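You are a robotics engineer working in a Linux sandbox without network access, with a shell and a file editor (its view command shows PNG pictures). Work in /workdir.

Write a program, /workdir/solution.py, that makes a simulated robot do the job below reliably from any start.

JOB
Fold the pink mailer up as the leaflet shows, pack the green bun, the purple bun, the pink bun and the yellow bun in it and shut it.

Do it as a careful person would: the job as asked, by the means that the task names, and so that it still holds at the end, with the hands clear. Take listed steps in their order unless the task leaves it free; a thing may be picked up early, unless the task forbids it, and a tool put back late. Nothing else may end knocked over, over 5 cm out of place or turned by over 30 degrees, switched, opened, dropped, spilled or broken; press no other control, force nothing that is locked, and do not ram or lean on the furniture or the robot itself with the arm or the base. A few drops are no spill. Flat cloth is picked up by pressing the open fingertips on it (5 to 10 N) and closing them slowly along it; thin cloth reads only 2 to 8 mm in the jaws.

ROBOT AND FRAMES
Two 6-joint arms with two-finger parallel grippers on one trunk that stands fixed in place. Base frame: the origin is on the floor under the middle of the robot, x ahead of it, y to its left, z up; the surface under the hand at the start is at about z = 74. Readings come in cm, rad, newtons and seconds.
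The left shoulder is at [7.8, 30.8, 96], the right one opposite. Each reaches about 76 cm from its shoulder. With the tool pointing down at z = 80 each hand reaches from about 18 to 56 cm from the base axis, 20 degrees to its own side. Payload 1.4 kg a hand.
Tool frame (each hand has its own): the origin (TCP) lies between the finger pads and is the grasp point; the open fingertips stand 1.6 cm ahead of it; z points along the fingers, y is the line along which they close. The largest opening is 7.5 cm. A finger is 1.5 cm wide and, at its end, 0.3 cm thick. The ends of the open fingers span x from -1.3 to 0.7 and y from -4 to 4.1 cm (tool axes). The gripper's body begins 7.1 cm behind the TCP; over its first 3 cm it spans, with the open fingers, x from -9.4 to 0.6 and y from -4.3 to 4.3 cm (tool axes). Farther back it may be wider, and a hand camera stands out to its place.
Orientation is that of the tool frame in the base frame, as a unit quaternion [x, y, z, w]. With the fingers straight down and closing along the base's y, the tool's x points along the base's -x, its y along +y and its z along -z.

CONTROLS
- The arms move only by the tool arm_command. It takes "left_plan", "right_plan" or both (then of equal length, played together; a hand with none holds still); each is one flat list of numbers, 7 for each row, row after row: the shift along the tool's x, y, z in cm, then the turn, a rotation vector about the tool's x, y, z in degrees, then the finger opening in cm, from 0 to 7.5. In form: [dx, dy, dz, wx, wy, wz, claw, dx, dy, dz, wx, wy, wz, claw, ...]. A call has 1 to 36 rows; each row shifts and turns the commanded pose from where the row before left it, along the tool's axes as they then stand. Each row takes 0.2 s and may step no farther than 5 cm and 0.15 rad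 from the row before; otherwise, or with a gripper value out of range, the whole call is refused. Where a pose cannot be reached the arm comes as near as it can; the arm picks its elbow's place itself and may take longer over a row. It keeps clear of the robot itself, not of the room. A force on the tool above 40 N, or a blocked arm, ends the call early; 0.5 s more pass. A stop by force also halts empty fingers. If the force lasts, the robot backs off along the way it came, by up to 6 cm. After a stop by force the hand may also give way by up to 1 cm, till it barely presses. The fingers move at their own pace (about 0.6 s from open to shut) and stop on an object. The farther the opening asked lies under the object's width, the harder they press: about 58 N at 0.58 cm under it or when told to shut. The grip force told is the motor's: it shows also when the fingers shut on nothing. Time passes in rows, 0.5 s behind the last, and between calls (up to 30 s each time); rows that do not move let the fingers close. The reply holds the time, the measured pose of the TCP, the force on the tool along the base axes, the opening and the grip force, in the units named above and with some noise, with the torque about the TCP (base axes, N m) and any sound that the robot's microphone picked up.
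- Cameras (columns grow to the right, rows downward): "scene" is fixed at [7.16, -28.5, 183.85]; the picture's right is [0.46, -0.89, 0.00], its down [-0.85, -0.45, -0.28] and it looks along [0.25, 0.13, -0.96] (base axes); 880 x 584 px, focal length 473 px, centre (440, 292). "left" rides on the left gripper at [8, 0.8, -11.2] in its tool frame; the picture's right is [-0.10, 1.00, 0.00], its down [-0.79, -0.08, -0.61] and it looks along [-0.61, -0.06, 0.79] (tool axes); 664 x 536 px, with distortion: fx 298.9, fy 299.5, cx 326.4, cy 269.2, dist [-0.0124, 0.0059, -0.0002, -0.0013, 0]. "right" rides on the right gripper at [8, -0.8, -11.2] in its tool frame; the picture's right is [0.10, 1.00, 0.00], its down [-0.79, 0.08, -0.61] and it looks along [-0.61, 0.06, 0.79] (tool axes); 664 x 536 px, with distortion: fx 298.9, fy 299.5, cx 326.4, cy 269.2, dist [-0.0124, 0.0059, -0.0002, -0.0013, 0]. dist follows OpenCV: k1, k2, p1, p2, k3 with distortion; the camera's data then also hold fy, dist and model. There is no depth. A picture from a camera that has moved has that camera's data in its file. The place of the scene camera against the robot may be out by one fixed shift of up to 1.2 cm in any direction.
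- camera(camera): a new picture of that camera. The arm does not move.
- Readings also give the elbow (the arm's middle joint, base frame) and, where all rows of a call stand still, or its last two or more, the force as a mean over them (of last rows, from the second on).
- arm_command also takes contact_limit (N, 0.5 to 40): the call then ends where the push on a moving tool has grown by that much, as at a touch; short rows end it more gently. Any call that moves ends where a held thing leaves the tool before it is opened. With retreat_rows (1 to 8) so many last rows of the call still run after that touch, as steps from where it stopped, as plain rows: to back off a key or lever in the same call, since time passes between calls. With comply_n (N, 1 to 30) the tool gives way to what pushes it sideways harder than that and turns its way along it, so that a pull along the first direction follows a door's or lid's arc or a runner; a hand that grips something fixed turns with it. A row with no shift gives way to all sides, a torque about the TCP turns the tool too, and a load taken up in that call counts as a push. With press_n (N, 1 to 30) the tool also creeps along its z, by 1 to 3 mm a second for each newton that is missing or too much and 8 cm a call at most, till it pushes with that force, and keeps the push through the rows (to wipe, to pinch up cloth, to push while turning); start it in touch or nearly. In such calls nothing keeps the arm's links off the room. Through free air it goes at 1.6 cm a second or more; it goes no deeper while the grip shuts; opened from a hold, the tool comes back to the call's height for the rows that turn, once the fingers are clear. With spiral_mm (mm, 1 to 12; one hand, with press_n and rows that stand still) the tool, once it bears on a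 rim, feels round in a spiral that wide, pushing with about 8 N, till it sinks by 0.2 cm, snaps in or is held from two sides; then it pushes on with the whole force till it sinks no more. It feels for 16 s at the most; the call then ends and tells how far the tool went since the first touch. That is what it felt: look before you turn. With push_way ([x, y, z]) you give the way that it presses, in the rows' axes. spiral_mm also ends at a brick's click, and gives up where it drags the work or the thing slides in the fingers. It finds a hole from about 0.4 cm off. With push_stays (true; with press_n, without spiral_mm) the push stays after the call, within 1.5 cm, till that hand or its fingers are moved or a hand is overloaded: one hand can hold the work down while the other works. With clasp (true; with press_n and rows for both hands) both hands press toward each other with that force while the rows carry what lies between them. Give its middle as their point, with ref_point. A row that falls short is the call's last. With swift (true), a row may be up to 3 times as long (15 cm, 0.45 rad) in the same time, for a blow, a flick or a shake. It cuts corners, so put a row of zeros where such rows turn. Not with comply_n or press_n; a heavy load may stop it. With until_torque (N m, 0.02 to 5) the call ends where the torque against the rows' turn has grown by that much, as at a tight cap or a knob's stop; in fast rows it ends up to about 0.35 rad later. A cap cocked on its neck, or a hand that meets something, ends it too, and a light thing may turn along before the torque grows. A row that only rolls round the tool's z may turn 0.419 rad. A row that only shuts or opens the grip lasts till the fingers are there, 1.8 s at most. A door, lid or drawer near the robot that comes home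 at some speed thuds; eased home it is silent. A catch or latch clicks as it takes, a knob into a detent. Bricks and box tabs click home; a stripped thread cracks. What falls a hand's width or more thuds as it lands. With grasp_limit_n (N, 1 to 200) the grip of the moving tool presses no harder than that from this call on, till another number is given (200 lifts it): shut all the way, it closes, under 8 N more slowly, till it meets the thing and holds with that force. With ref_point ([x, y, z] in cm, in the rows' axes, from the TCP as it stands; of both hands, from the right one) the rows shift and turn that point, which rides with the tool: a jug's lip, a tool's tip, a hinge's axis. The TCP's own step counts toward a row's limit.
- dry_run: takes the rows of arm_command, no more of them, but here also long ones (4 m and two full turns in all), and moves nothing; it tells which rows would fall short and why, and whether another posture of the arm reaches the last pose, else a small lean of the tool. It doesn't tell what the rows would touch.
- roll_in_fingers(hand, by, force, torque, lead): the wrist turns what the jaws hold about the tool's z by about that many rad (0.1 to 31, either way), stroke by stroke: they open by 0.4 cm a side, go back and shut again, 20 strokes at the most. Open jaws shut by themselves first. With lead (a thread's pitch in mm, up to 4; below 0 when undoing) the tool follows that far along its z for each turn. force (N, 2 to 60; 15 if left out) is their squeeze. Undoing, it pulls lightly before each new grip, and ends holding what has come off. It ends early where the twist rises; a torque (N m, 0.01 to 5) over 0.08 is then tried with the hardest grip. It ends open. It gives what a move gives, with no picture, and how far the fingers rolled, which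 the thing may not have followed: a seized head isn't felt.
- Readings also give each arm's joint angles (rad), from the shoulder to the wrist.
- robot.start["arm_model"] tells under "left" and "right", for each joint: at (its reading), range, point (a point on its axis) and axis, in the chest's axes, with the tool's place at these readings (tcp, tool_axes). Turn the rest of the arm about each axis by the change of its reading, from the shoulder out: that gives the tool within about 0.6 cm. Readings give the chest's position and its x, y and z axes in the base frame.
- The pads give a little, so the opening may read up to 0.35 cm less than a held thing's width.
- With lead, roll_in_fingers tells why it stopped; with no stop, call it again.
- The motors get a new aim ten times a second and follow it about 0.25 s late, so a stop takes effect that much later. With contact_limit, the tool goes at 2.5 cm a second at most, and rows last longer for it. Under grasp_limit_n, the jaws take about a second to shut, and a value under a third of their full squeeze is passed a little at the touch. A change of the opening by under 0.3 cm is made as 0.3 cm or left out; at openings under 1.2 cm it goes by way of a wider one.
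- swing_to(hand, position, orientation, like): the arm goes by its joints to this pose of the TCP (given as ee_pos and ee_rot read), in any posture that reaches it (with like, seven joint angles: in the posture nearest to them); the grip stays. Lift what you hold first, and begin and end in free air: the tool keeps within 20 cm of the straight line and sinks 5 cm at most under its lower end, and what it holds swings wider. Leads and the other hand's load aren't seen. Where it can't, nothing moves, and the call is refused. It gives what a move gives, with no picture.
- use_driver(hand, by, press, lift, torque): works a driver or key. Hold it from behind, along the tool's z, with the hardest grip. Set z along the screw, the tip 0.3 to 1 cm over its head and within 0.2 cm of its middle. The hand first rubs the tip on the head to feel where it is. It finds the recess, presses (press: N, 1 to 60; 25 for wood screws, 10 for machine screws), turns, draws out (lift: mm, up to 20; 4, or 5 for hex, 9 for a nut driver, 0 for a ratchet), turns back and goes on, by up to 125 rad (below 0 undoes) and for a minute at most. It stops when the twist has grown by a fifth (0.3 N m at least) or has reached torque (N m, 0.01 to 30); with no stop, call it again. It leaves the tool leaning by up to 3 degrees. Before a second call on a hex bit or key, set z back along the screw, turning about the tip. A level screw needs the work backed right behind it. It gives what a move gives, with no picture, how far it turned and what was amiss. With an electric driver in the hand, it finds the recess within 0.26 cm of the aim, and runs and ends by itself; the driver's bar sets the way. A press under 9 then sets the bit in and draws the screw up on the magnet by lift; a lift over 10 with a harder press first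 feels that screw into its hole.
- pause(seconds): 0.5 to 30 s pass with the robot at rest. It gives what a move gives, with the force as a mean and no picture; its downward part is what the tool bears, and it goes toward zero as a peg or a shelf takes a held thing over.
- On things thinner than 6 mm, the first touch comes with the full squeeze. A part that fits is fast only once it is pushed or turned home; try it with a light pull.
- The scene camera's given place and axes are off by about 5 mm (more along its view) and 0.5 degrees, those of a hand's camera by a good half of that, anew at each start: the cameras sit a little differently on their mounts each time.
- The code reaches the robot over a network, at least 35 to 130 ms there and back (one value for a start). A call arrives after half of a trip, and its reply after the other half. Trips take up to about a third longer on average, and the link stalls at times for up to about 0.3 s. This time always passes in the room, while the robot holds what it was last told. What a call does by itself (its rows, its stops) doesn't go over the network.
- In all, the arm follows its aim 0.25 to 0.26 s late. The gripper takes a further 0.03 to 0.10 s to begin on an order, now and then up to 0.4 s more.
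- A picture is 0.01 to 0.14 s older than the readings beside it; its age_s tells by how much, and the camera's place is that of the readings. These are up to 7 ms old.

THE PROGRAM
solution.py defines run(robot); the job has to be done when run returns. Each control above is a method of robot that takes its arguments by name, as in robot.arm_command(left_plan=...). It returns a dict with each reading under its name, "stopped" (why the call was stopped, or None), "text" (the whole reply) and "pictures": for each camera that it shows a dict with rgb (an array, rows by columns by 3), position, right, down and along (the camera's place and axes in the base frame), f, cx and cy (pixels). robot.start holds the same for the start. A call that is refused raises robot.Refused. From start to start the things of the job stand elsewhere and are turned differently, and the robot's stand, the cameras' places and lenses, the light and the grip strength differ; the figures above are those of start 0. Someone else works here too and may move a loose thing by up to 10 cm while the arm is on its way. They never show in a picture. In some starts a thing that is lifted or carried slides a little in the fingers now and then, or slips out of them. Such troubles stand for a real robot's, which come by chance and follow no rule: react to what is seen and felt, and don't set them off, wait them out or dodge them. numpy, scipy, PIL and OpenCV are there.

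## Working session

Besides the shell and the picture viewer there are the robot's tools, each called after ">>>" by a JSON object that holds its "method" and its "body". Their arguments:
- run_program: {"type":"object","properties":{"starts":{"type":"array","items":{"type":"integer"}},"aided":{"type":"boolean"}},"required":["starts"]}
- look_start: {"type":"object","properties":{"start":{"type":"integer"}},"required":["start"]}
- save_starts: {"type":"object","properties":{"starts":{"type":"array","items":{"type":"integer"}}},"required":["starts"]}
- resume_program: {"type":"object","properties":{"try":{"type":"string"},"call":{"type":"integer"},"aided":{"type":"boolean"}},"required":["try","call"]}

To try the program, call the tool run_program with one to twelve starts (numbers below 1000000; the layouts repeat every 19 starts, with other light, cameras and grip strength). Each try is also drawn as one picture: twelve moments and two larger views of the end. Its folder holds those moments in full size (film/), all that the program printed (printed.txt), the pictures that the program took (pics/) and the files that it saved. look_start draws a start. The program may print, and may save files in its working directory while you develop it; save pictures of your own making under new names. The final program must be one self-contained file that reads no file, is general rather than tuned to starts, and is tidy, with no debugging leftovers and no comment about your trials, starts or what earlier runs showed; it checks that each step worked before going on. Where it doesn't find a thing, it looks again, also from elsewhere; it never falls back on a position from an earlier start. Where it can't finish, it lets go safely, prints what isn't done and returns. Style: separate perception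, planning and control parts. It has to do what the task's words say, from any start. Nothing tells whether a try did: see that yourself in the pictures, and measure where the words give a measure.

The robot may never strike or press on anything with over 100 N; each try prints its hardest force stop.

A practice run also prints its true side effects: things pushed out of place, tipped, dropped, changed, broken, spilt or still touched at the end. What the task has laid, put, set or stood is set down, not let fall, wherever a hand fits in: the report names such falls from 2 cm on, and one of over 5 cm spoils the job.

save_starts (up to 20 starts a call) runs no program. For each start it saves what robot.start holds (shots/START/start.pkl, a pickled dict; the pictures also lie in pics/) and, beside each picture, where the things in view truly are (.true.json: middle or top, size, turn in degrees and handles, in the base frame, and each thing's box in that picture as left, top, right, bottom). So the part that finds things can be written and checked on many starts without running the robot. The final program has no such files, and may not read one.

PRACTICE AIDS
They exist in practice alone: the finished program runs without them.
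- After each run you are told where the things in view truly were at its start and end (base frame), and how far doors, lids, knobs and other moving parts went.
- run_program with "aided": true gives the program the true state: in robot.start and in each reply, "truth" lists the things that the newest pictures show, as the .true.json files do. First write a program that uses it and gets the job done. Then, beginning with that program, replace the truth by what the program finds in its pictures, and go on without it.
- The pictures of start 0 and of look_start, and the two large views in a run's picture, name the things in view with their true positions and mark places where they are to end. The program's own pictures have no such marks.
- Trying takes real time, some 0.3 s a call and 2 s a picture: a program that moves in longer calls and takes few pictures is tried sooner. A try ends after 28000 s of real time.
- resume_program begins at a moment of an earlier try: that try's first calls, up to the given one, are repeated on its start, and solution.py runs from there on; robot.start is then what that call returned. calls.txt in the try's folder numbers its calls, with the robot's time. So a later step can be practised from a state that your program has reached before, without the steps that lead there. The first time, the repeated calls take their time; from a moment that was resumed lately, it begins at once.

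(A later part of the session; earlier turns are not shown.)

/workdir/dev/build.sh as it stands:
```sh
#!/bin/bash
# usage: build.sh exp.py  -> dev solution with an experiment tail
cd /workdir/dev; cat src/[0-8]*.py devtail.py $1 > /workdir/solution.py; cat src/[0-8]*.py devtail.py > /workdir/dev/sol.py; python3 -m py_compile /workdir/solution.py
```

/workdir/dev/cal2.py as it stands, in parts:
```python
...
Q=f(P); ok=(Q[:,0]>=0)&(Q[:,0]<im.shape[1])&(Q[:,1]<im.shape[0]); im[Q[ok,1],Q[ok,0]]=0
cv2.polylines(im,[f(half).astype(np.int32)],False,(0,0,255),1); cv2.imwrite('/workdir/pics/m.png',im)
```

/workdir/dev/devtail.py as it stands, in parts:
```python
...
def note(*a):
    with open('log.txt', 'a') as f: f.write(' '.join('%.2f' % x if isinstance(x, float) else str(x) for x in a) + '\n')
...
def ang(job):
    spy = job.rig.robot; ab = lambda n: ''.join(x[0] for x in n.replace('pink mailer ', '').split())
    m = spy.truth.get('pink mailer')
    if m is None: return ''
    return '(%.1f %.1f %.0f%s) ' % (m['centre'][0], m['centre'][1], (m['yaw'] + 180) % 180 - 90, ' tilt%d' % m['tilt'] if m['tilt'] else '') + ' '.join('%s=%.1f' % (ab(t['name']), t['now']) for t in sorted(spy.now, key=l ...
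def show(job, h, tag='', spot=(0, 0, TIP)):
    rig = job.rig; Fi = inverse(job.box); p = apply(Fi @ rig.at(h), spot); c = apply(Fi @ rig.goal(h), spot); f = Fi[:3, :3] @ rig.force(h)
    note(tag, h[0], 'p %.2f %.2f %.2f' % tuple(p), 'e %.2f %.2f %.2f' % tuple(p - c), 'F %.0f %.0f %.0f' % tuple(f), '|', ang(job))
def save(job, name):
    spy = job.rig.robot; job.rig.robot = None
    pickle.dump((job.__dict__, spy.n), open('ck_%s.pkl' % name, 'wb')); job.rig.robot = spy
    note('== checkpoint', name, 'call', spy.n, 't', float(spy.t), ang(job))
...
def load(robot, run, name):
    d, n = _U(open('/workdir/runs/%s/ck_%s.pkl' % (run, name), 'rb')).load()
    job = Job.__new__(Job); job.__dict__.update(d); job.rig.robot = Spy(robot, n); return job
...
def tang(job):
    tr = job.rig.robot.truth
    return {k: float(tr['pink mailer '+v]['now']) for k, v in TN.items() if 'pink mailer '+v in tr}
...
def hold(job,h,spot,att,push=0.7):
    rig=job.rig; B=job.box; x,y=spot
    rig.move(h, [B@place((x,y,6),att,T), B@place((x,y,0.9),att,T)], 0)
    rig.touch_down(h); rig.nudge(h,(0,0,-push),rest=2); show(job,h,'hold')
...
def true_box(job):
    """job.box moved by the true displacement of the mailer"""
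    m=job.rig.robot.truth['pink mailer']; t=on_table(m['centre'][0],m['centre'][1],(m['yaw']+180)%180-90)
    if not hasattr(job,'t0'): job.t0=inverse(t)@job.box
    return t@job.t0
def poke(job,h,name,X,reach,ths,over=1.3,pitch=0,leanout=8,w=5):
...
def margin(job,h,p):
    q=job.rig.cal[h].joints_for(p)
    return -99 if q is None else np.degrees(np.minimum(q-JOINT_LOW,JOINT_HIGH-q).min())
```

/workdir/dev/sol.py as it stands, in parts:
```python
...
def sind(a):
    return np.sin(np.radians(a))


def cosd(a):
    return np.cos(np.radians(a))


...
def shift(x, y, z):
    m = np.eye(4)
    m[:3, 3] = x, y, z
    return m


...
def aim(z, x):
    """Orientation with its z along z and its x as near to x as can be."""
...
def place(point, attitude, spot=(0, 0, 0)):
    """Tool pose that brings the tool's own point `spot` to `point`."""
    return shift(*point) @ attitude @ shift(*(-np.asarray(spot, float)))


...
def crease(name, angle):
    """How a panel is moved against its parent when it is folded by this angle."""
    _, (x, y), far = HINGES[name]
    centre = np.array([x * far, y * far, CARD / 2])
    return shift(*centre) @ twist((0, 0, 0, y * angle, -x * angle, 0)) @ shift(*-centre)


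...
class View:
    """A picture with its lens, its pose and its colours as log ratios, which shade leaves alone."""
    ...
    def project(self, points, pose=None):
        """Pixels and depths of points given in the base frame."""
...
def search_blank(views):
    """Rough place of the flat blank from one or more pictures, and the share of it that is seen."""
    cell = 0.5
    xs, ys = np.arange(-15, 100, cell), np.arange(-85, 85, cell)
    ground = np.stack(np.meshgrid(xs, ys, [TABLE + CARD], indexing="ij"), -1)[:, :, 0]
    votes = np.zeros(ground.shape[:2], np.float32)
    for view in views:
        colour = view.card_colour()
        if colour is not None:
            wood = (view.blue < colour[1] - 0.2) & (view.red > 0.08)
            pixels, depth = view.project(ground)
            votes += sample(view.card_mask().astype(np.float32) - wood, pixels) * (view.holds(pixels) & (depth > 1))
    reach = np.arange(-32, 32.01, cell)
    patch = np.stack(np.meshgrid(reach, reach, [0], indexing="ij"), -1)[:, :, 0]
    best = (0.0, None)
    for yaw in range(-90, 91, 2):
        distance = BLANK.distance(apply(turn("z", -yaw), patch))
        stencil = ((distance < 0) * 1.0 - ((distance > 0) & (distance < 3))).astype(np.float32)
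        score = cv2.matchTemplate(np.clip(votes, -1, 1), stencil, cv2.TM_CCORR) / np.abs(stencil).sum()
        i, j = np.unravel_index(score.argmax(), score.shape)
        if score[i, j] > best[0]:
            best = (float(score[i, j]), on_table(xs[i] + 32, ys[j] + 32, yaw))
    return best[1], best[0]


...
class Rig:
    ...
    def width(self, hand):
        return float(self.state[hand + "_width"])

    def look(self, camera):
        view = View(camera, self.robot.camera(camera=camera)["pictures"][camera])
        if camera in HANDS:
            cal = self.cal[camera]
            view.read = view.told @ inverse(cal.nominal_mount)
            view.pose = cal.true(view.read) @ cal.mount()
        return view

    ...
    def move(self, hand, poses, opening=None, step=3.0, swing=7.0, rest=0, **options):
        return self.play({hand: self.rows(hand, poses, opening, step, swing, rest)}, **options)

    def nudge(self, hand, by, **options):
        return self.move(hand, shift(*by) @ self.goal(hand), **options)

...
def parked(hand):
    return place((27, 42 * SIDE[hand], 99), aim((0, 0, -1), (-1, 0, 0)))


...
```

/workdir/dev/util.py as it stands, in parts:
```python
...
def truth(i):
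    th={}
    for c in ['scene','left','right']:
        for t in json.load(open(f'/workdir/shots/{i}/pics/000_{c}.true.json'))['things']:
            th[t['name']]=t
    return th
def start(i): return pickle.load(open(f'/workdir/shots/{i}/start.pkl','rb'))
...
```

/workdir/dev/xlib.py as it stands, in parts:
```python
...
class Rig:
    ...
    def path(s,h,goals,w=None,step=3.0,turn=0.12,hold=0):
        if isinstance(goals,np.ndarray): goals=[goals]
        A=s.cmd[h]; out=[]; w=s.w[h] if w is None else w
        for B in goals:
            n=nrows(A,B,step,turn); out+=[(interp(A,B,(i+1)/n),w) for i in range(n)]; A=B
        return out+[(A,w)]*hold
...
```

>>> {"method": "resume_program", "body": {"try": "012_start13", "call": 23, "aided": true}}

```text
start 13: the program ran to its end; ended at 210 s after 58 calls; force stops 1, the hardest at 40 N; side effects: none; picture: runs/025_start13/film.png
truly, at the start (base frame, cm): pink mailer middle [31.5, 1.4, 74.1], turned -74.0 degrees; green bun middle [34.7, 26.3, 76.0], turned -165.0 degrees; pink mailer inside top [31.9, 1.5, 74.3], turned -74.0 degrees; purple bun middle [43.8, 34.7, 76.0], turned -28.0 degrees; pink bun middle [61.8, -26.4, 76.0], turned -8.0 degrees; yellow bun middle [49.9, -32.2, 76.0], turned -12.0 degrees; pink mailer right outer wall middle [35.9, -14.0, 74.1], turned to -0.0 degrees (shut 90.0, open 0.0); pink mailer right front ear middle [27.7, -15.1, 74.1], turned to -0.0 degrees (shut 90.0, open 0.0); pink mailer right wall top middle [36.9, -17.4, 74.1], turned to -0.0 degrees (shut 90.0, open 0.0); pink mailer right back ear middle [43.4, -10.6, 74.1], turned to 0.0 degrees (shut 90.0, open 0.0); pink mailer right inner wall middle [37.8, -20.6, 74.1], turned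 to -0.0 degrees (shut 90.0, open 0.0); pink mailer front wall middle [23.6, -0.9, 74.1], turned to 0.0 degrees (shut 90.0, open 0.0); pink mailer left outer wall middle [27.1, 16.7, 74.1], turned to -0.0 degrees (shut 90.0, open 0.0); pink mailer left back ear middle [35.3, 17.8, 74.1], turned to 0.0 degrees (shut 90.0, open 0.0); pink mailer left wall top middle [26.2, 20.1, 74.1], turned to -0.0 degrees (shut 90.0, open 0.0); pink mailer back wall middle [39.5, 3.6, 74.1], turned to -0.0 degrees (shut 90.0, open 0.0)
truly, at the end (base frame, cm): pink mailer middle [31.4, 1.9, 74.2], turned -74.0 degrees; green bun middle [36.9, 24.6, 76.0], turned -168.0 degrees; pink mailer inside top [31.8, 2.0, 74.3], turned -74.0 degrees; purple bun middle [43.8, 34.7, 76.0], turned -28.0 degrees; pink bun middle [61.8, -26.4, 76.0], turned -8.0 degrees; yellow bun middle [49.9, -32.2, 76.0], turned -12.0 degrees; pink mailer left back ear middle [35.3, 18.2, 74.5], turned to 9.7 degrees (shut 90.0, open 0.0); pink mailer left lid wing middle [43.4, 19.8, 74.2], turned to 0.0 degrees (shut 90.0, open 0.0); pink mailer left outer wall middle [27.1, 17.3, 74.2], turned to -0.0 degrees (shut 90.0, open 0.0); pink mailer back wall middle [39.4, 4.1, 74.1], turned to 0.0 degrees (shut 90.0, open 0.0); pink mailer left wall top middle [26.1, 20.6, 74.2], turned to 0.0 degrees (shut 90.0, open 0.0); pink mailer lid middle [47.2, 6.3, 74.1], turned to 0.0 degrees (shut 90.0, open 0.0); pink mailer left inner wall middle [25.2, 23.9, 74.2], turned to 0.0 degrees (shut 90.0, open 0.0); pink mailer left front ear middle [19.5, 13.8, 74.2], turned to 0.0 degrees (shut 90.0, open 0.0); pink mailer front wall middle [23.4, -0.4, 74.2], turned to -0.0 degrees (shut 90.0, open 0.0); pink mailer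 tuck flap middle [54.7, 8.5, 74.2], turned to 0.0 degrees (shut 90.0, open 0.0)
truly, parts that move: pink mailer right outer wall turns from 90 (shut) to 0 (open) degrees: -0 at the start, -0 to -0 on the way, 0 at the end; pink mailer right front ear turns from 90 (shut) to 0 (open) degrees: -0 at the start, -0 to -0 on the way, 0 at the end; pink mailer right wall top turns from 90 (shut) to 0 (open) degrees: -0 at the start, -0 to -0 on the way, -0 at the end; pink mailer right back ear turns from 90 (shut) to 0 (open) degrees: 0 at the start, 0 to 0.1 on the way, 0.1 at the end; pink mailer right inner wall turns from 90 (shut) to 0 (open) degrees: -0 at the start, -0 to -0 on the way, -0 at the end; pink mailer front wall turns from 90 (shut) to 0 (open) degrees: 0 at the start, 0 to 0 on the way, -0 at the end; pink mailer left outer wall turns from 90 (shut) to 0 (open) degrees: -0 at the start, -0 to -0 on the way, -0 at the end; pink mailer left back ear turns from 90 (shut) to 0 (open) degrees: 0 at the start, 0 to 34.5 on the way, 9.7 at the end
```

```bash
cd /workdir; d=$(ls -d runs/* | tail -1); echo $d; cat $d/log.txt
```

```text
runs/025_start13
hold r p 7.83 -8.05 0.21 e -0.07 -0.05 1.01 F -1 -2 15 | (31.5 1.4 16) 
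table l p 7.92 18.08 -0.06 e 0.02 0.03 0.19 F 1 0 8 | (31.5 1.4 16) 
press l p 7.88 17.79 -0.04 e -0.02 1.64 0.13 F 2 5 7 | (31.5 1.4 16) 
th 5 l p 7.75 17.16 0.11 e -0.15 1.03 -0.25 F 1 3 -1 | (31.5 1.4 16) 
th 10 l p 7.77 17.11 0.52 e -0.13 1.04 -0.25 F 1 3 -0 | (31.5 1.4 16) lbe=5.0
th 20 l p 7.75 16.98 1.40 e -0.15 1.11 -0.17 F 1 3 -1 | (31.5 1.4 16) lbe=15.7
th 30 l p 7.76 16.71 2.13 e -0.14 1.20 -0.19 F 0 3 -2 | (31.5 1.4 16) lbe=25.1
th 40 l p 7.73 16.30 2.81 e -0.17 1.26 -0.19 F 0 4 0 | (31.5 1.4 16) lbe=34.5
th 50 l p 7.72 14.67 3.50 e -0.18 0.22 -0.08 F 0 -1 -0 | (31.5 1.4 16) lbe=11.9
th 55 l p 7.97 14.22 3.72 e 0.07 0.09 -0.11 F -0 -1 -0 | (31.5 1.4 16) lbe=11.9
off l p 7.70 17.76 4.23 e -0.20 0.04 -0.10 F 0 -0 1 | (31.5 1.4 16) lbe=11.9
  !! call 47 ['stopped in row 9 (left hand): the force on the tool passed its limit at 40 N (the readings are from after the stop); the commanded pose is now the measured one']
in l p 7.81 13.55 5.96 e 0.00 0.00 0.00 F 1 -0 4 | (31.5 1.3 16) lbe=12.0
grip 0.00 l p 7.94 13.13 2.19 e 0.04 -0.56 0.98 F -3 2 15 | (31.6 1.2 16) lbe=11.5
== checkpoint g call 51 t 59.60 (31.6 1.1 16) lbe=11.5
th 70 l p 7.96 13.42 0.85 e 0.06 0.37 -0.65 F 0 0 -1 | (31.6 1.0 16) lbe=9.9
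 open l p 7.69 11.97 4.37 e -0.21 -1.76 3.19 F -3 -1 27 | (31.6 1.0 16) lbe=9.9
(31.6 1.0 16) lbe=9.9
th 90 l p 8.01 12.90 0.98 e 0.11 0.40 -0.62 F -1 1 0 | (31.6 1.0 16) lbe=9.5
 open l p 8.02 12.56 1.92 e 0.12 -0.74 0.39 F -2 -1 13 | (31.6 1.2 16) lbe=8.7
(31.6 1.2 16) lbe=7.8
th 90 l p 8.05 12.92 0.95 e 0.15 0.42 -0.65 F -1 1 -0 | (31.6 1.1 16) lbe=9.6
 held l p 8.05 12.92 0.95 e 0.15 0.42 -0.65 F -1 1 -0 | (31.6 1.1 16) lbe=9.6
 open l p 7.99 12.67 1.83 e 0.09 -0.63 0.30 F -1 -1 12 | (31.5 1.4 16) lbe=6.5
(31.5 1.4 16) lbe=5.9
th 110 l p 7.88 12.39 0.79 e -0.02 0.43 -0.71 F -1 1 1 | (31.5 1.3 16) lbe=9.6
 open l p 7.90 13.30 0.98 e -0.00 0.52 -0.75 F 1 -1 -0 | (31.4 1.9 16) lbe=4.4
(31.4 1.9 16) lbe=4.7
th 125 l p 8.06 11.96 0.56 e 0.16 0.37 -0.75 F -1 2 1 | (31.4 1.9 16) lbe=9.7
 open l p 7.96 12.81 1.00 e 0.06 0.45 -0.75 F 0 0 0 | (31.4 1.9 16) lbe=9.7
(31.4 1.9 16) lbe=9.7
limit 140
(31.4 1.9 16) lbe=9.7
== checkpoint b call 81 t 209.70 (31.4 1.9 16) lbe=9.7
```

```bash
cd /workdir; cat > dev/e9.py <<'E'
def run(robot):
    job = load(robot, '012_start13', 'cal'); rig = job.rig; B=job.box; h='right'; s=-1; rig.look(h); true_box(job)
    rig.move(h,parked(h))
    X=7.9; name='right back ear'
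    hold(job,'left',(X,8),aim((0,0,-1),(-1,0,0)),0.7)
    poke(job,h,name,X,4.75,(5,10,20,30,40),over=1.3)
    B=job.box=true_box(job); th0=tang(job)[name]; psi=0
    def G(th,r=3.2,back=0): return B@crease(name,th)@place((X,s*(12.5+r),0.15),aim((sind(psi),-s*cosd(psi),0),(-1,0,0)))@shift(0,0,-back)
    tg=48; out=shift(*B[:3,:3]@(0,s*4,0))
    rig.nudge(h,(0,0,4))
    rig.move(h,[shift(0,0,4)@out@G(tg),out@G(tg)],2.4,step=2,rest=1); rig.look(h); show(job,h,'pre')
    rig.move(h,G(tg),step=1,rest=1); show(job,h,'in')
    rig.move(h,G(tg),0,rest=5,grasp_limit_n=200); show(job,h,'grip %.2f'%rig.width(h))
    rig.nudge('left',(0,0,8)); rig.move('left',parked('left'))
    save(job,'g')
    for th,wait in ((70,0),(90,0),(90,20),(110,0),(125,0),(135,0)):
        if margin(job,h,G(th))<3: note('limit',th); break
        rig.move(h,[shift(0,0,-0.15)@G(t) for t in np.linspace(tg,th,8)],0,rest=1); show(job,h,'th %d'%(th))
        if wait: rig.robot.pause(seconds=wait); show(job,h,' held')
        tg=max(48,th-35)
        rig.move(h,[G(t) for t in np.linspace(th,tg,4)],0); rig.move(h,G(tg),2.4,rest=3); show(job,h,' open')
        rig.robot.pause(seconds=10); note(ang(job))
        rig.move(h,G(tg),0,rest=3)
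    rig.move(h,G(tg),3,rest=3); rig.move(h,G(tg,back=8)); rig.robot.pause(seconds=30); note(ang(job)); rig.look('scene')
    save(job,'b')
E
dev/build.sh e9.py
```

```text
(no output)
```

>>> {"method": "resume_program", "body": {"try": "012_start13", "call": 23, "aided": true}}

```text
start 13: the program ran to its end; ended at 207 s after 56 calls; force stops 0; side effects: none; picture: runs/026_start13/film.png
truly, at the start (base frame, cm): pink mailer middle [31.5, 1.4, 74.1], turned -74.0 degrees; green bun middle [34.7, 26.3, 76.0], turned -165.0 degrees; pink mailer inside top [31.9, 1.5, 74.3], turned -74.0 degrees; purple bun middle [43.8, 34.7, 76.0], turned -28.0 degrees; pink bun middle [61.8, -26.4, 76.0], turned -8.0 degrees; yellow bun middle [49.9, -32.2, 76.0], turned -12.0 degrees; pink mailer right outer wall middle [35.9, -14.0, 74.1], turned to -0.0 degrees (shut 90.0, open 0.0); pink mailer right front ear middle [27.7, -15.1, 74.1], turned to -0.0 degrees (shut 90.0, open 0.0); pink mailer right wall top middle [36.9, -17.4, 74.1], turned to -0.0 degrees (shut 90.0, open 0.0); pink mailer right back ear middle [43.4, -10.6, 74.1], turned to 0.0 degrees (shut 90.0, open 0.0); pink mailer right inner wall middle [37.8, -20.6, 74.1], turned to -0.0 degrees (shut 90.0, open 0.0); pink mailer front wall middle [23.6, -0.9, 74.1], turned to 0.0 degrees (shut 90.0, open 0.0); pink mailer left outer wall middle [27.1, 16.7, 74.1], turned to -0.0 degrees (shut 90.0, open 0.0); pink mailer left back ear middle [35.3, 17.8, 74.1], turned to 0.0 degrees (shut 90.0, open 0.0); pink mailer left wall top middle [26.2, 20.1, 74.1], turned to -0.0 degrees (shut 90.0, open 0.0); pink mailer back wall middle [39.5, 3.6, 74.1], turned to -0.0 degrees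 (shut 90.0, open 0.0)
truly, at the end (base frame, cm): pink mailer middle [31.6, 1.4, 74.2], turned -74.0 degrees; green bun middle [34.7, 26.3, 76.0], turned -165.0 degrees; pink mailer inside top [31.9, 1.5, 74.3], turned -74.0 degrees; purple bun middle [43.8, 34.7, 76.0], turned -28.0 degrees; pink bun middle [61.8, -26.4, 76.0], turned -8.0 degrees; yellow bun middle [49.9, -32.2, 76.0], turned -12.0 degrees; pink mailer right back ear middle [43.2, -9.2, 76.2], turned to 65.4 degrees (shut 90.0, open 0.0); pink mailer right outer wall middle [36.1, -13.9, 74.2], turned to 0.0 degrees (shut 90.0, open 0.0); pink mailer right lid wing middle [51.3, -7.4, 74.2], turned to 0.1 degrees (shut 90.0, open 0.0); pink mailer right wall top middle [37.0, -17.3, 74.2], turned to 0.0 degrees (shut 90.0, open 0.0); pink mailer back wall middle [39.5, 3.8, 74.2], turned to -0.0 degrees (shut 90.0, open 0.0); pink mailer right inner wall middle [38.0, -20.5, 74.2], turned to 0.0 degrees (shut 90.0, open 0.0); pink mailer lid middle [47.3, 6.0, 74.2], turned to 0.2 degrees (shut 90.0, open 0.0); pink mailer right front ear middle [27.9, -15.0, 74.2], turned to 0.0 degrees (shut 90.0, open 0.0); pink mailer front wall middle [23.6, -0.9, 74.2], turned to -0.0 degrees (shut 90.0, open 0.0); pink mailer tuck flap middle [54.8, 8.2, 74.2], turned to -0.0 degrees (shut 90.0, open 0.0)
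truly, parts that move: pink mailer right outer wall turns from 90 (shut) to 0 (open) degrees: -0 at the start, -0 to 0.1 on the way, 0 at the end; pink mailer right front ear turns from 90 (shut) to 0 (open) degrees: -0 at the start, -0 to -0 on the way, 0 at the end; pink mailer right wall top turns from 90 (shut) to 0 (open) degrees: -0 at the start, -0 to -0 on the way, 0 at the end; pink mailer right back ear turns from 90 (shut) to 0 (open) degrees: 0 at the start, 0 to 124.7 on the way, 65.4 at the end; pink mailer right inner wall turns from 90 (shut) to 0 (open) degrees: -0 at the start, -0 to -0 on the way, 0 at the end; pink mailer front wall turns from 90 (shut) to 0 (open) degrees: 0 at the start, 0 to 0 on the way, -0 at the end; pink mailer left outer wall turns from 90 (shut) to 0 (open) degrees: -0 at the start, -0 to -0 on the way, 0 at the end; pink mailer left back ear turns from 90 (shut) to 0 (open) degrees: 0 at the start, 0 to 0.1 on the way, 0.1 at the end
```

```bash
cd /workdir; d=$(ls -d runs/* | tail -1); echo $d; cat $d/log.txt
```

```text
runs/026_start13
hold l p 7.74 8.01 0.17 e -0.16 0.01 0.72 F 1 0 15 | (31.5 1.4 16) 
table r p 7.83 -18.15 0.08 e -0.07 -0.10 0.32 F -1 -1 5 | (31.5 1.4 16) 
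press r p 7.79 -17.10 0.11 e -0.11 -1.15 0.15 F -2 -3 3 | (31.5 1.4 16) 
th 5 r p 7.82 -17.10 0.29 e -0.08 -1.17 -0.20 F -1 -4 0 | (31.5 1.4 16) rbe=0.9
th 10 r p 7.83 -17.06 0.61 e -0.07 -1.18 -0.29 F 1 -4 -1 | (31.5 1.4 16) rbe=4.5
th 20 r p 7.86 -16.95 1.46 e -0.04 -1.28 -0.24 F 0 -4 -1 | (31.5 1.4 16) rbe=14.7
th 30 r p 7.84 -16.65 2.30 e -0.06 -1.34 -0.15 F -1 -5 -0 | (31.5 1.4 16) rbe=25.7
th 40 r p 7.82 -16.20 3.04 e -0.07 -1.36 -0.09 F -0 -5 -0 | (31.5 1.4 16) rbe=36.6
off r p 7.79 -18.57 3.49 e -0.11 0.07 -0.14 F 0 1 -0 | (31.5 1.4 16) rbe=12.9
pre r p 7.95 -17.66 1.38 e 0.05 -0.09 0.04 F -2 0 1 | (31.5 1.4 16) rbe=12.9
in r p 7.96 -14.05 1.14 e 0.06 -0.48 -0.20 F 1 -2 1 | (31.5 1.4 16) rbe=26.8
grip 0.21 r p 7.94 -13.60 1.48 e 0.04 -0.03 0.15 F -1 -2 3 | (31.5 1.4 16) rbe=47.3
== checkpoint g call 49 t 58.90 (31.5 1.4 16) rbe=47.3
th 70 r p 7.96 -12.77 1.80 e 0.06 0.28 0.29 F -2 -1 4 | (31.4 1.6 16) rbe=68.5
 open r p 7.98 -13.45 1.35 e 0.08 0.12 0.01 F -1 0 0 | (31.5 1.7 16) rbe=33.0
(31.5 1.7 16) rbe=33.0
th 90 r p 8.04 -12.11 1.95 e 0.14 0.39 0.35 F -2 1 6 | (31.4 1.8 16) rbe=88.7
 open r p 7.84 -13.25 1.47 e -0.06 0.17 0.01 F -0 0 0 | (31.4 1.8 16) rbe=44.0
(31.4 1.8 16) rbe=44.0
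th 90 r p 7.91 -12.03 1.91 e 0.01 0.47 0.31 F -0 0 5 | (31.3 1.8 16) rbe=88.6
 held r p 7.91 -12.03 1.91 e 0.01 0.47 0.31 F -0 0 5 | (31.3 1.8 16) rbe=88.9
 open r p 7.96 -13.20 1.63 e 0.06 0.22 0.17 F -1 0 1 | (31.4 1.8 16) rbe=51.5
(31.4 1.8 16) rbe=51.5
th 110 r p 7.82 -11.76 1.78 e -0.08 0.19 0.27 F -2 0 5 | (31.3 1.6 16) rbe=109.1
 open r p 7.91 -12.64 1.90 e 0.02 0.28 0.20 F -0 -0 0 | (31.4 1.7 16) rbe=60.5
(31.4 1.7 16) rbe=60.4
th 125 r p 7.81 -11.49 1.69 e -0.09 0.10 0.38 F -3 -1 3 | (31.3 1.4 17) rbe=124.7
 open r p 7.84 -12.56 1.80 e -0.06 -0.06 0.05 F 1 0 1 | (31.4 1.3 16) rbe=76.1
(31.4 1.3 16) rbe=75.7
limit 135
(31.6 1.4 16) rbe=65.4
== checkpoint b call 79 t 207.20 (31.6 1.4 16) rbe=65.4
```

```bash
cd /workdir; cat > dev/e10.py <<'E'
def run(robot):
    job = load(robot, '026_start13', 'g'); rig = job.rig; B=job.box; h='right'; s=-1; rig.look(h)
    X=7.9; name='right back ear'; psi=0
    def G(th,r=3.2,back=0): return B@crease(name,th)@place((X,s*(12.5+r),0.15),aim((sind(psi),-s*cosd(psi),0),(-1,0,0)))@shift(0,0,-back)
    tg=48
    for th,wait in ((90,0),(90,0),(90,0),(90,5),(90,10),(90,30),(90,60),(90,120),(90,240),(120,0),(120,30),(120,60)):
        t0=time.time()
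        rig.move(h,[shift(0,0,-0.15)@G(t) for t in np.linspace(tg,th,8)],0,rest=1); pk=tang(job)[name]
        w=wait
        while w>0: rig.robot.pause(seconds=min(w,30)); w-=30
        tg=max(50,tang(job)[name]*0.65)
        rig.move(h,[G(t) for t in np.linspace(th,tg,4)],0); rig.move(h,G(tg),3.4,rest=3); a=tang(job)[name]
        rig.robot.pause(seconds=10); note('peak',pk,'wait',wait,'tool',tg,'rest',a,tang(job)[name],'t',float(rig.robot.t),'wall',time.time()-t0)
        rig.move(h,G(tg),0,rest=3)
    rig.move(h,G(tg),3.4,rest=3); rig.move(h,G(tg,back=8))
    for i in range(8): rig.robot.pause(seconds=30); note(tang(job)[name])
E
dev/build.sh e10.py
```

```text
(no output)
```

>>> {"method": "resume_program", "body": {"try": "026_start13", "call": 49, "aided": true}}

```text
start 13: the program ran to its end; ended at 1094 s after 91 calls; force stops 0; side effects: none; picture: runs/027_start13/film.png
truly, at the start (base frame, cm): pink mailer middle [31.5, 1.4, 74.1], turned -74.0 degrees; green bun middle [34.7, 26.3, 76.0], turned -165.0 degrees; pink mailer inside top [31.9, 1.5, 74.3], turned -74.0 degrees; purple bun middle [43.8, 34.7, 76.0], turned -28.0 degrees; pink bun middle [61.8, -26.4, 76.0], turned -8.0 degrees; yellow bun middle [49.9, -32.2, 76.0], turned -12.0 degrees; pink mailer right outer wall middle [35.9, -14.0, 74.1], turned to -0.0 degrees (shut 90.0, open 0.0); pink mailer right front ear middle [27.7, -15.1, 74.1], turned to -0.0 degrees (shut 90.0, open 0.0); pink mailer right wall top middle [36.9, -17.4, 74.1], turned to -0.0 degrees (shut 90.0, open 0.0); pink mailer right back ear middle [43.4, -10.6, 74.1], turned to 0.0 degrees (shut 90.0, open 0.0); pink mailer right inner wall middle [37.8, -20.6, 74.1], turned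 to -0.0 degrees (shut 90.0, open 0.0); pink mailer front wall middle [23.6, -0.9, 74.1], turned to 0.0 degrees (shut 90.0, open 0.0); pink mailer left outer wall middle [27.1, 16.7, 74.1], turned to -0.0 degrees (shut 90.0, open 0.0); pink mailer left back ear middle [35.3, 17.8, 74.1], turned to 0.0 degrees (shut 90.0, open 0.0); pink mailer left wall top middle [26.2, 20.1, 74.1], turned to -0.0 degrees (shut 90.0, open 0.0); pink mailer back wall middle [39.5, 3.6, 74.1], turned to -0.0 degrees (shut 90.0, open 0.0)
truly, at the end (base frame, cm): pink mailer middle [31.6, 1.5, 74.2], turned -74.0 degrees; green bun middle [34.7, 26.3, 76.0], turned -165.0 degrees; pink mailer inside top [32.0, 1.6, 74.3], turned -74.0 degrees; purple bun middle [43.8, 34.7, 76.0], turned -28.0 degrees; pink bun middle [61.8, -26.4, 76.0], turned -8.0 degrees; yellow bun middle [49.9, -32.2, 76.0], turned -12.0 degrees; pink mailer right back ear middle [43.0, -9.0, 76.3], turned to 71.3 degrees (shut 90.0, open 0.0); pink mailer right outer wall middle [36.0, -13.9, 74.2], turned to 0.0 degrees (shut 90.0, open 0.0); pink mailer right lid wing middle [51.2, -7.5, 74.2], turned to 0.1 degrees (shut 90.0, open 0.0); pink mailer right wall top middle [36.9, -17.3, 74.2], turned to -0.0 degrees (shut 90.0, open 0.0); pink mailer right inner wall middle [37.8, -20.5, 74.2], turned to -0.0 degrees (shut 90.0, open 0.0); pink mailer back wall middle [39.6, 3.7, 74.1], turned to -0.0 degrees (shut 90.0, open 0.0); pink mailer right front ear middle [27.8, -14.9, 74.2], turned to 0.0 degrees (shut 90.0, open 0.0); pink mailer lid middle [47.4, 5.9, 74.2], turned to 0.3 degrees (shut 90.0, open 0.0); pink mailer tuck flap middle [54.9, 8.1, 74.2], turned to -0.0 degrees (shut 90.0, open 0.0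); pink mailer front wall middle [23.6, -0.8, 74.2], turned to -0.0 degrees (shut 90.0, open 0.0)
truly, parts that move: pink mailer right outer wall turns from 90 (shut) to 0 (open) degrees: -0 at the start, -0 to 0.1 on the way, 0 at the end; pink mailer right front ear turns from 90 (shut) to 0 (open) degrees: -0 at the start, -0 to -0 on the way, 0 at the end; pink mailer right wall top turns from 90 (shut) to 0 (open) degrees: -0 at the start, -0 to -0 on the way, -0 at the end; pink mailer right back ear turns from 90 (shut) to 0 (open) degrees: 0 at the start, 0 to 120.4 on the way, 71.3 at the end; pink mailer right inner wall turns from 90 (shut) to 0 (open) degrees: -0 at the start, -0 to -0 on the way, -0 at the end; pink mailer front wall turns from 90 (shut) to 0 (open) degrees: 0 at the start, 0 to 0 on the way, -0 at the end; pink mailer left outer wall turns from 90 (shut) to 0 (open) degrees: -0 at the start, -0 to -0 on the way, 0 at the end; pink mailer left back ear turns from 90 (shut) to 0 (open) degrees: 0 at the start, 0 to 0.1 on the way, 0.1 at the end
```

```bash
cd /workdir; d=$(ls -d runs/* | tail -1); echo $d; cat $d/log.txt
```

```text
runs/027_start13
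peak 89.00 wait 0 tool 57.85 rest 44.20 44.20 t 75.60 wall 10.35
peak 88.40 wait 0 tool 57.46 rest 46.50 46.50 t 93.80 wall 10.11
peak 89.10 wait 0 tool 57.91 rest 48.20 48.20 t 112.30 wall 11.41
peak 89.00 wait 5 tool 57.91 rest 51.30 51.30 t 136.20 wall 15.95
peak 89.20 wait 10 tool 58.05 rest 51.80 51.80 t 165.00 wall 19.30
peak 89.00 wait 30 tool 57.98 rest 51.80 51.80 t 213.80 wall 39.02
peak 89.40 wait 60 tool 58.18 rest 52.00 52.00 t 293.20 wall 78.45
peak 89.50 wait 120 tool 58.31 rest 52.10 52.10 t 434.00 wall 120.27
peak 89.40 wait 240 tool 58.31 rest 52.10 52.10 t 696.90 wall 238.67
peak 119.90 wait 0 tool 77.94 rest 61.40 61.40 t 716.50 wall 15.21
peak 120.00 wait 30 tool 78.13 rest 71.10 71.10 t 765.20 wall 40.43
peak 120.00 wait 60 tool 78.26 rest 71.20 71.20 t 844.60 wall 66.82
71.30
71.30
71.30
71.30
71.30
71.30
71.30
71.30
```

```bash
cd /workdir; cat dev/util.py; cat > /tmp/lay.py <<'E'
import sys,pickle; sys.path.insert(0,'dev')
from sol import *
import util
ims=[]
S=3.0
for i in range(19):
    st=util.start(i); v=View('scene',st['pictures']['scene'])
    xs=100-np.arange(0,100*S)/S; ys=78-np.arange(0,156*S)/S
    g=np.stack(np.meshgrid(xs,ys,[74.],indexing='ij'),-1)[:,:,0]
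    px,_=v.project(g); im=cv2.remap(v.rgb[...,::-1].copy(),px[...,0].astype(np.float32),px[...,1].astype(np.float32),1)
    P=lambda p:(int((78-p[1])*S),int((100-p[0])*S))
    tr=util.truth(i); tr=tr if isinstance(tr,list) else list(tr.values())
    for t in tr:
        if t['name'].endswith('bun'): cv2.circle(im,P(t['centre']),9,(0,255,255),1)
    cv2.line(im,P((16,-43)),P((16,43)),(255,0,0),1)
    cv2.polylines(im,[np.array([P((36+a,b)) for a,b in [(-11.4,17),(-5,17),(-5,26),(5,26),(5,17),(11.4,17),(11.4,-17),(5,-17),(5,-26),(-5,-26),(-5,-17),(-11.4,-17)]])],True,(0,255,0),1)
    for s in (1,-1): cv2.circle(im,P((6,30*s)),int(49*S),(255,255,0),1)
    cv2.putText(im,str(i),(5,20),0,0.7,(255,255,255),2); ims.append(im)
ims.append(ims[0]*0)
cv2.imwrite('pics/m.png',np.vstack([np.hstack(ims[k:k+4]) for k in range(0,20,4)]))
E
python3 /tmp/lay.py
```

```text
import json, pickle, numpy as np, cv2
np.set_printoptions(precision=2,suppress=True,linewidth=200)
def truth(i):
    th={}
    for c in ['scene','left','right']:
        for t in json.load(open(f'/workdir/shots/{i}/pics/000_{c}.true.json'))['things']:
            th[t['name']]=t
    return th
def start(i): return pickle.load(open(f'/workdir/shots/{i}/start.pkl','rb'))
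def loadpic(path):
    d=json.load(open(path[:-4]+'.json'))
    for k in ['position','right','down','along']: d[k]=np.array(d[k],float)
    d['rgb']=cv2.imread(path)[:,:,::-1].copy()
    return d
def project(p,P):
    P=np.asarray(P,float); d=P-p['position']
    z=d@p['along']; x=d@p['right']/z; y=d@p['down']/z
    if 'dist' in p:
        k1,k2,p1,p2,k3=p['dist']; r2=x*x+y*y; g=1+k1*r2+k2*r2*r2+k3*r2**3
        x,y=x*g+2*p1*x*y+p2*(r2+2*x*x), y*g+p1*(r2+2*y*y)+2*p2*x*y
    return np.stack([p['cx']+p['f']*x,p['cy']+p.get('fy',p['f'])*y],-1)
def rz(a): return np.array([[np.cos(a),-np.sin(a),0],[np.sin(a),np.cos(a),0],[0,0,1]])
```

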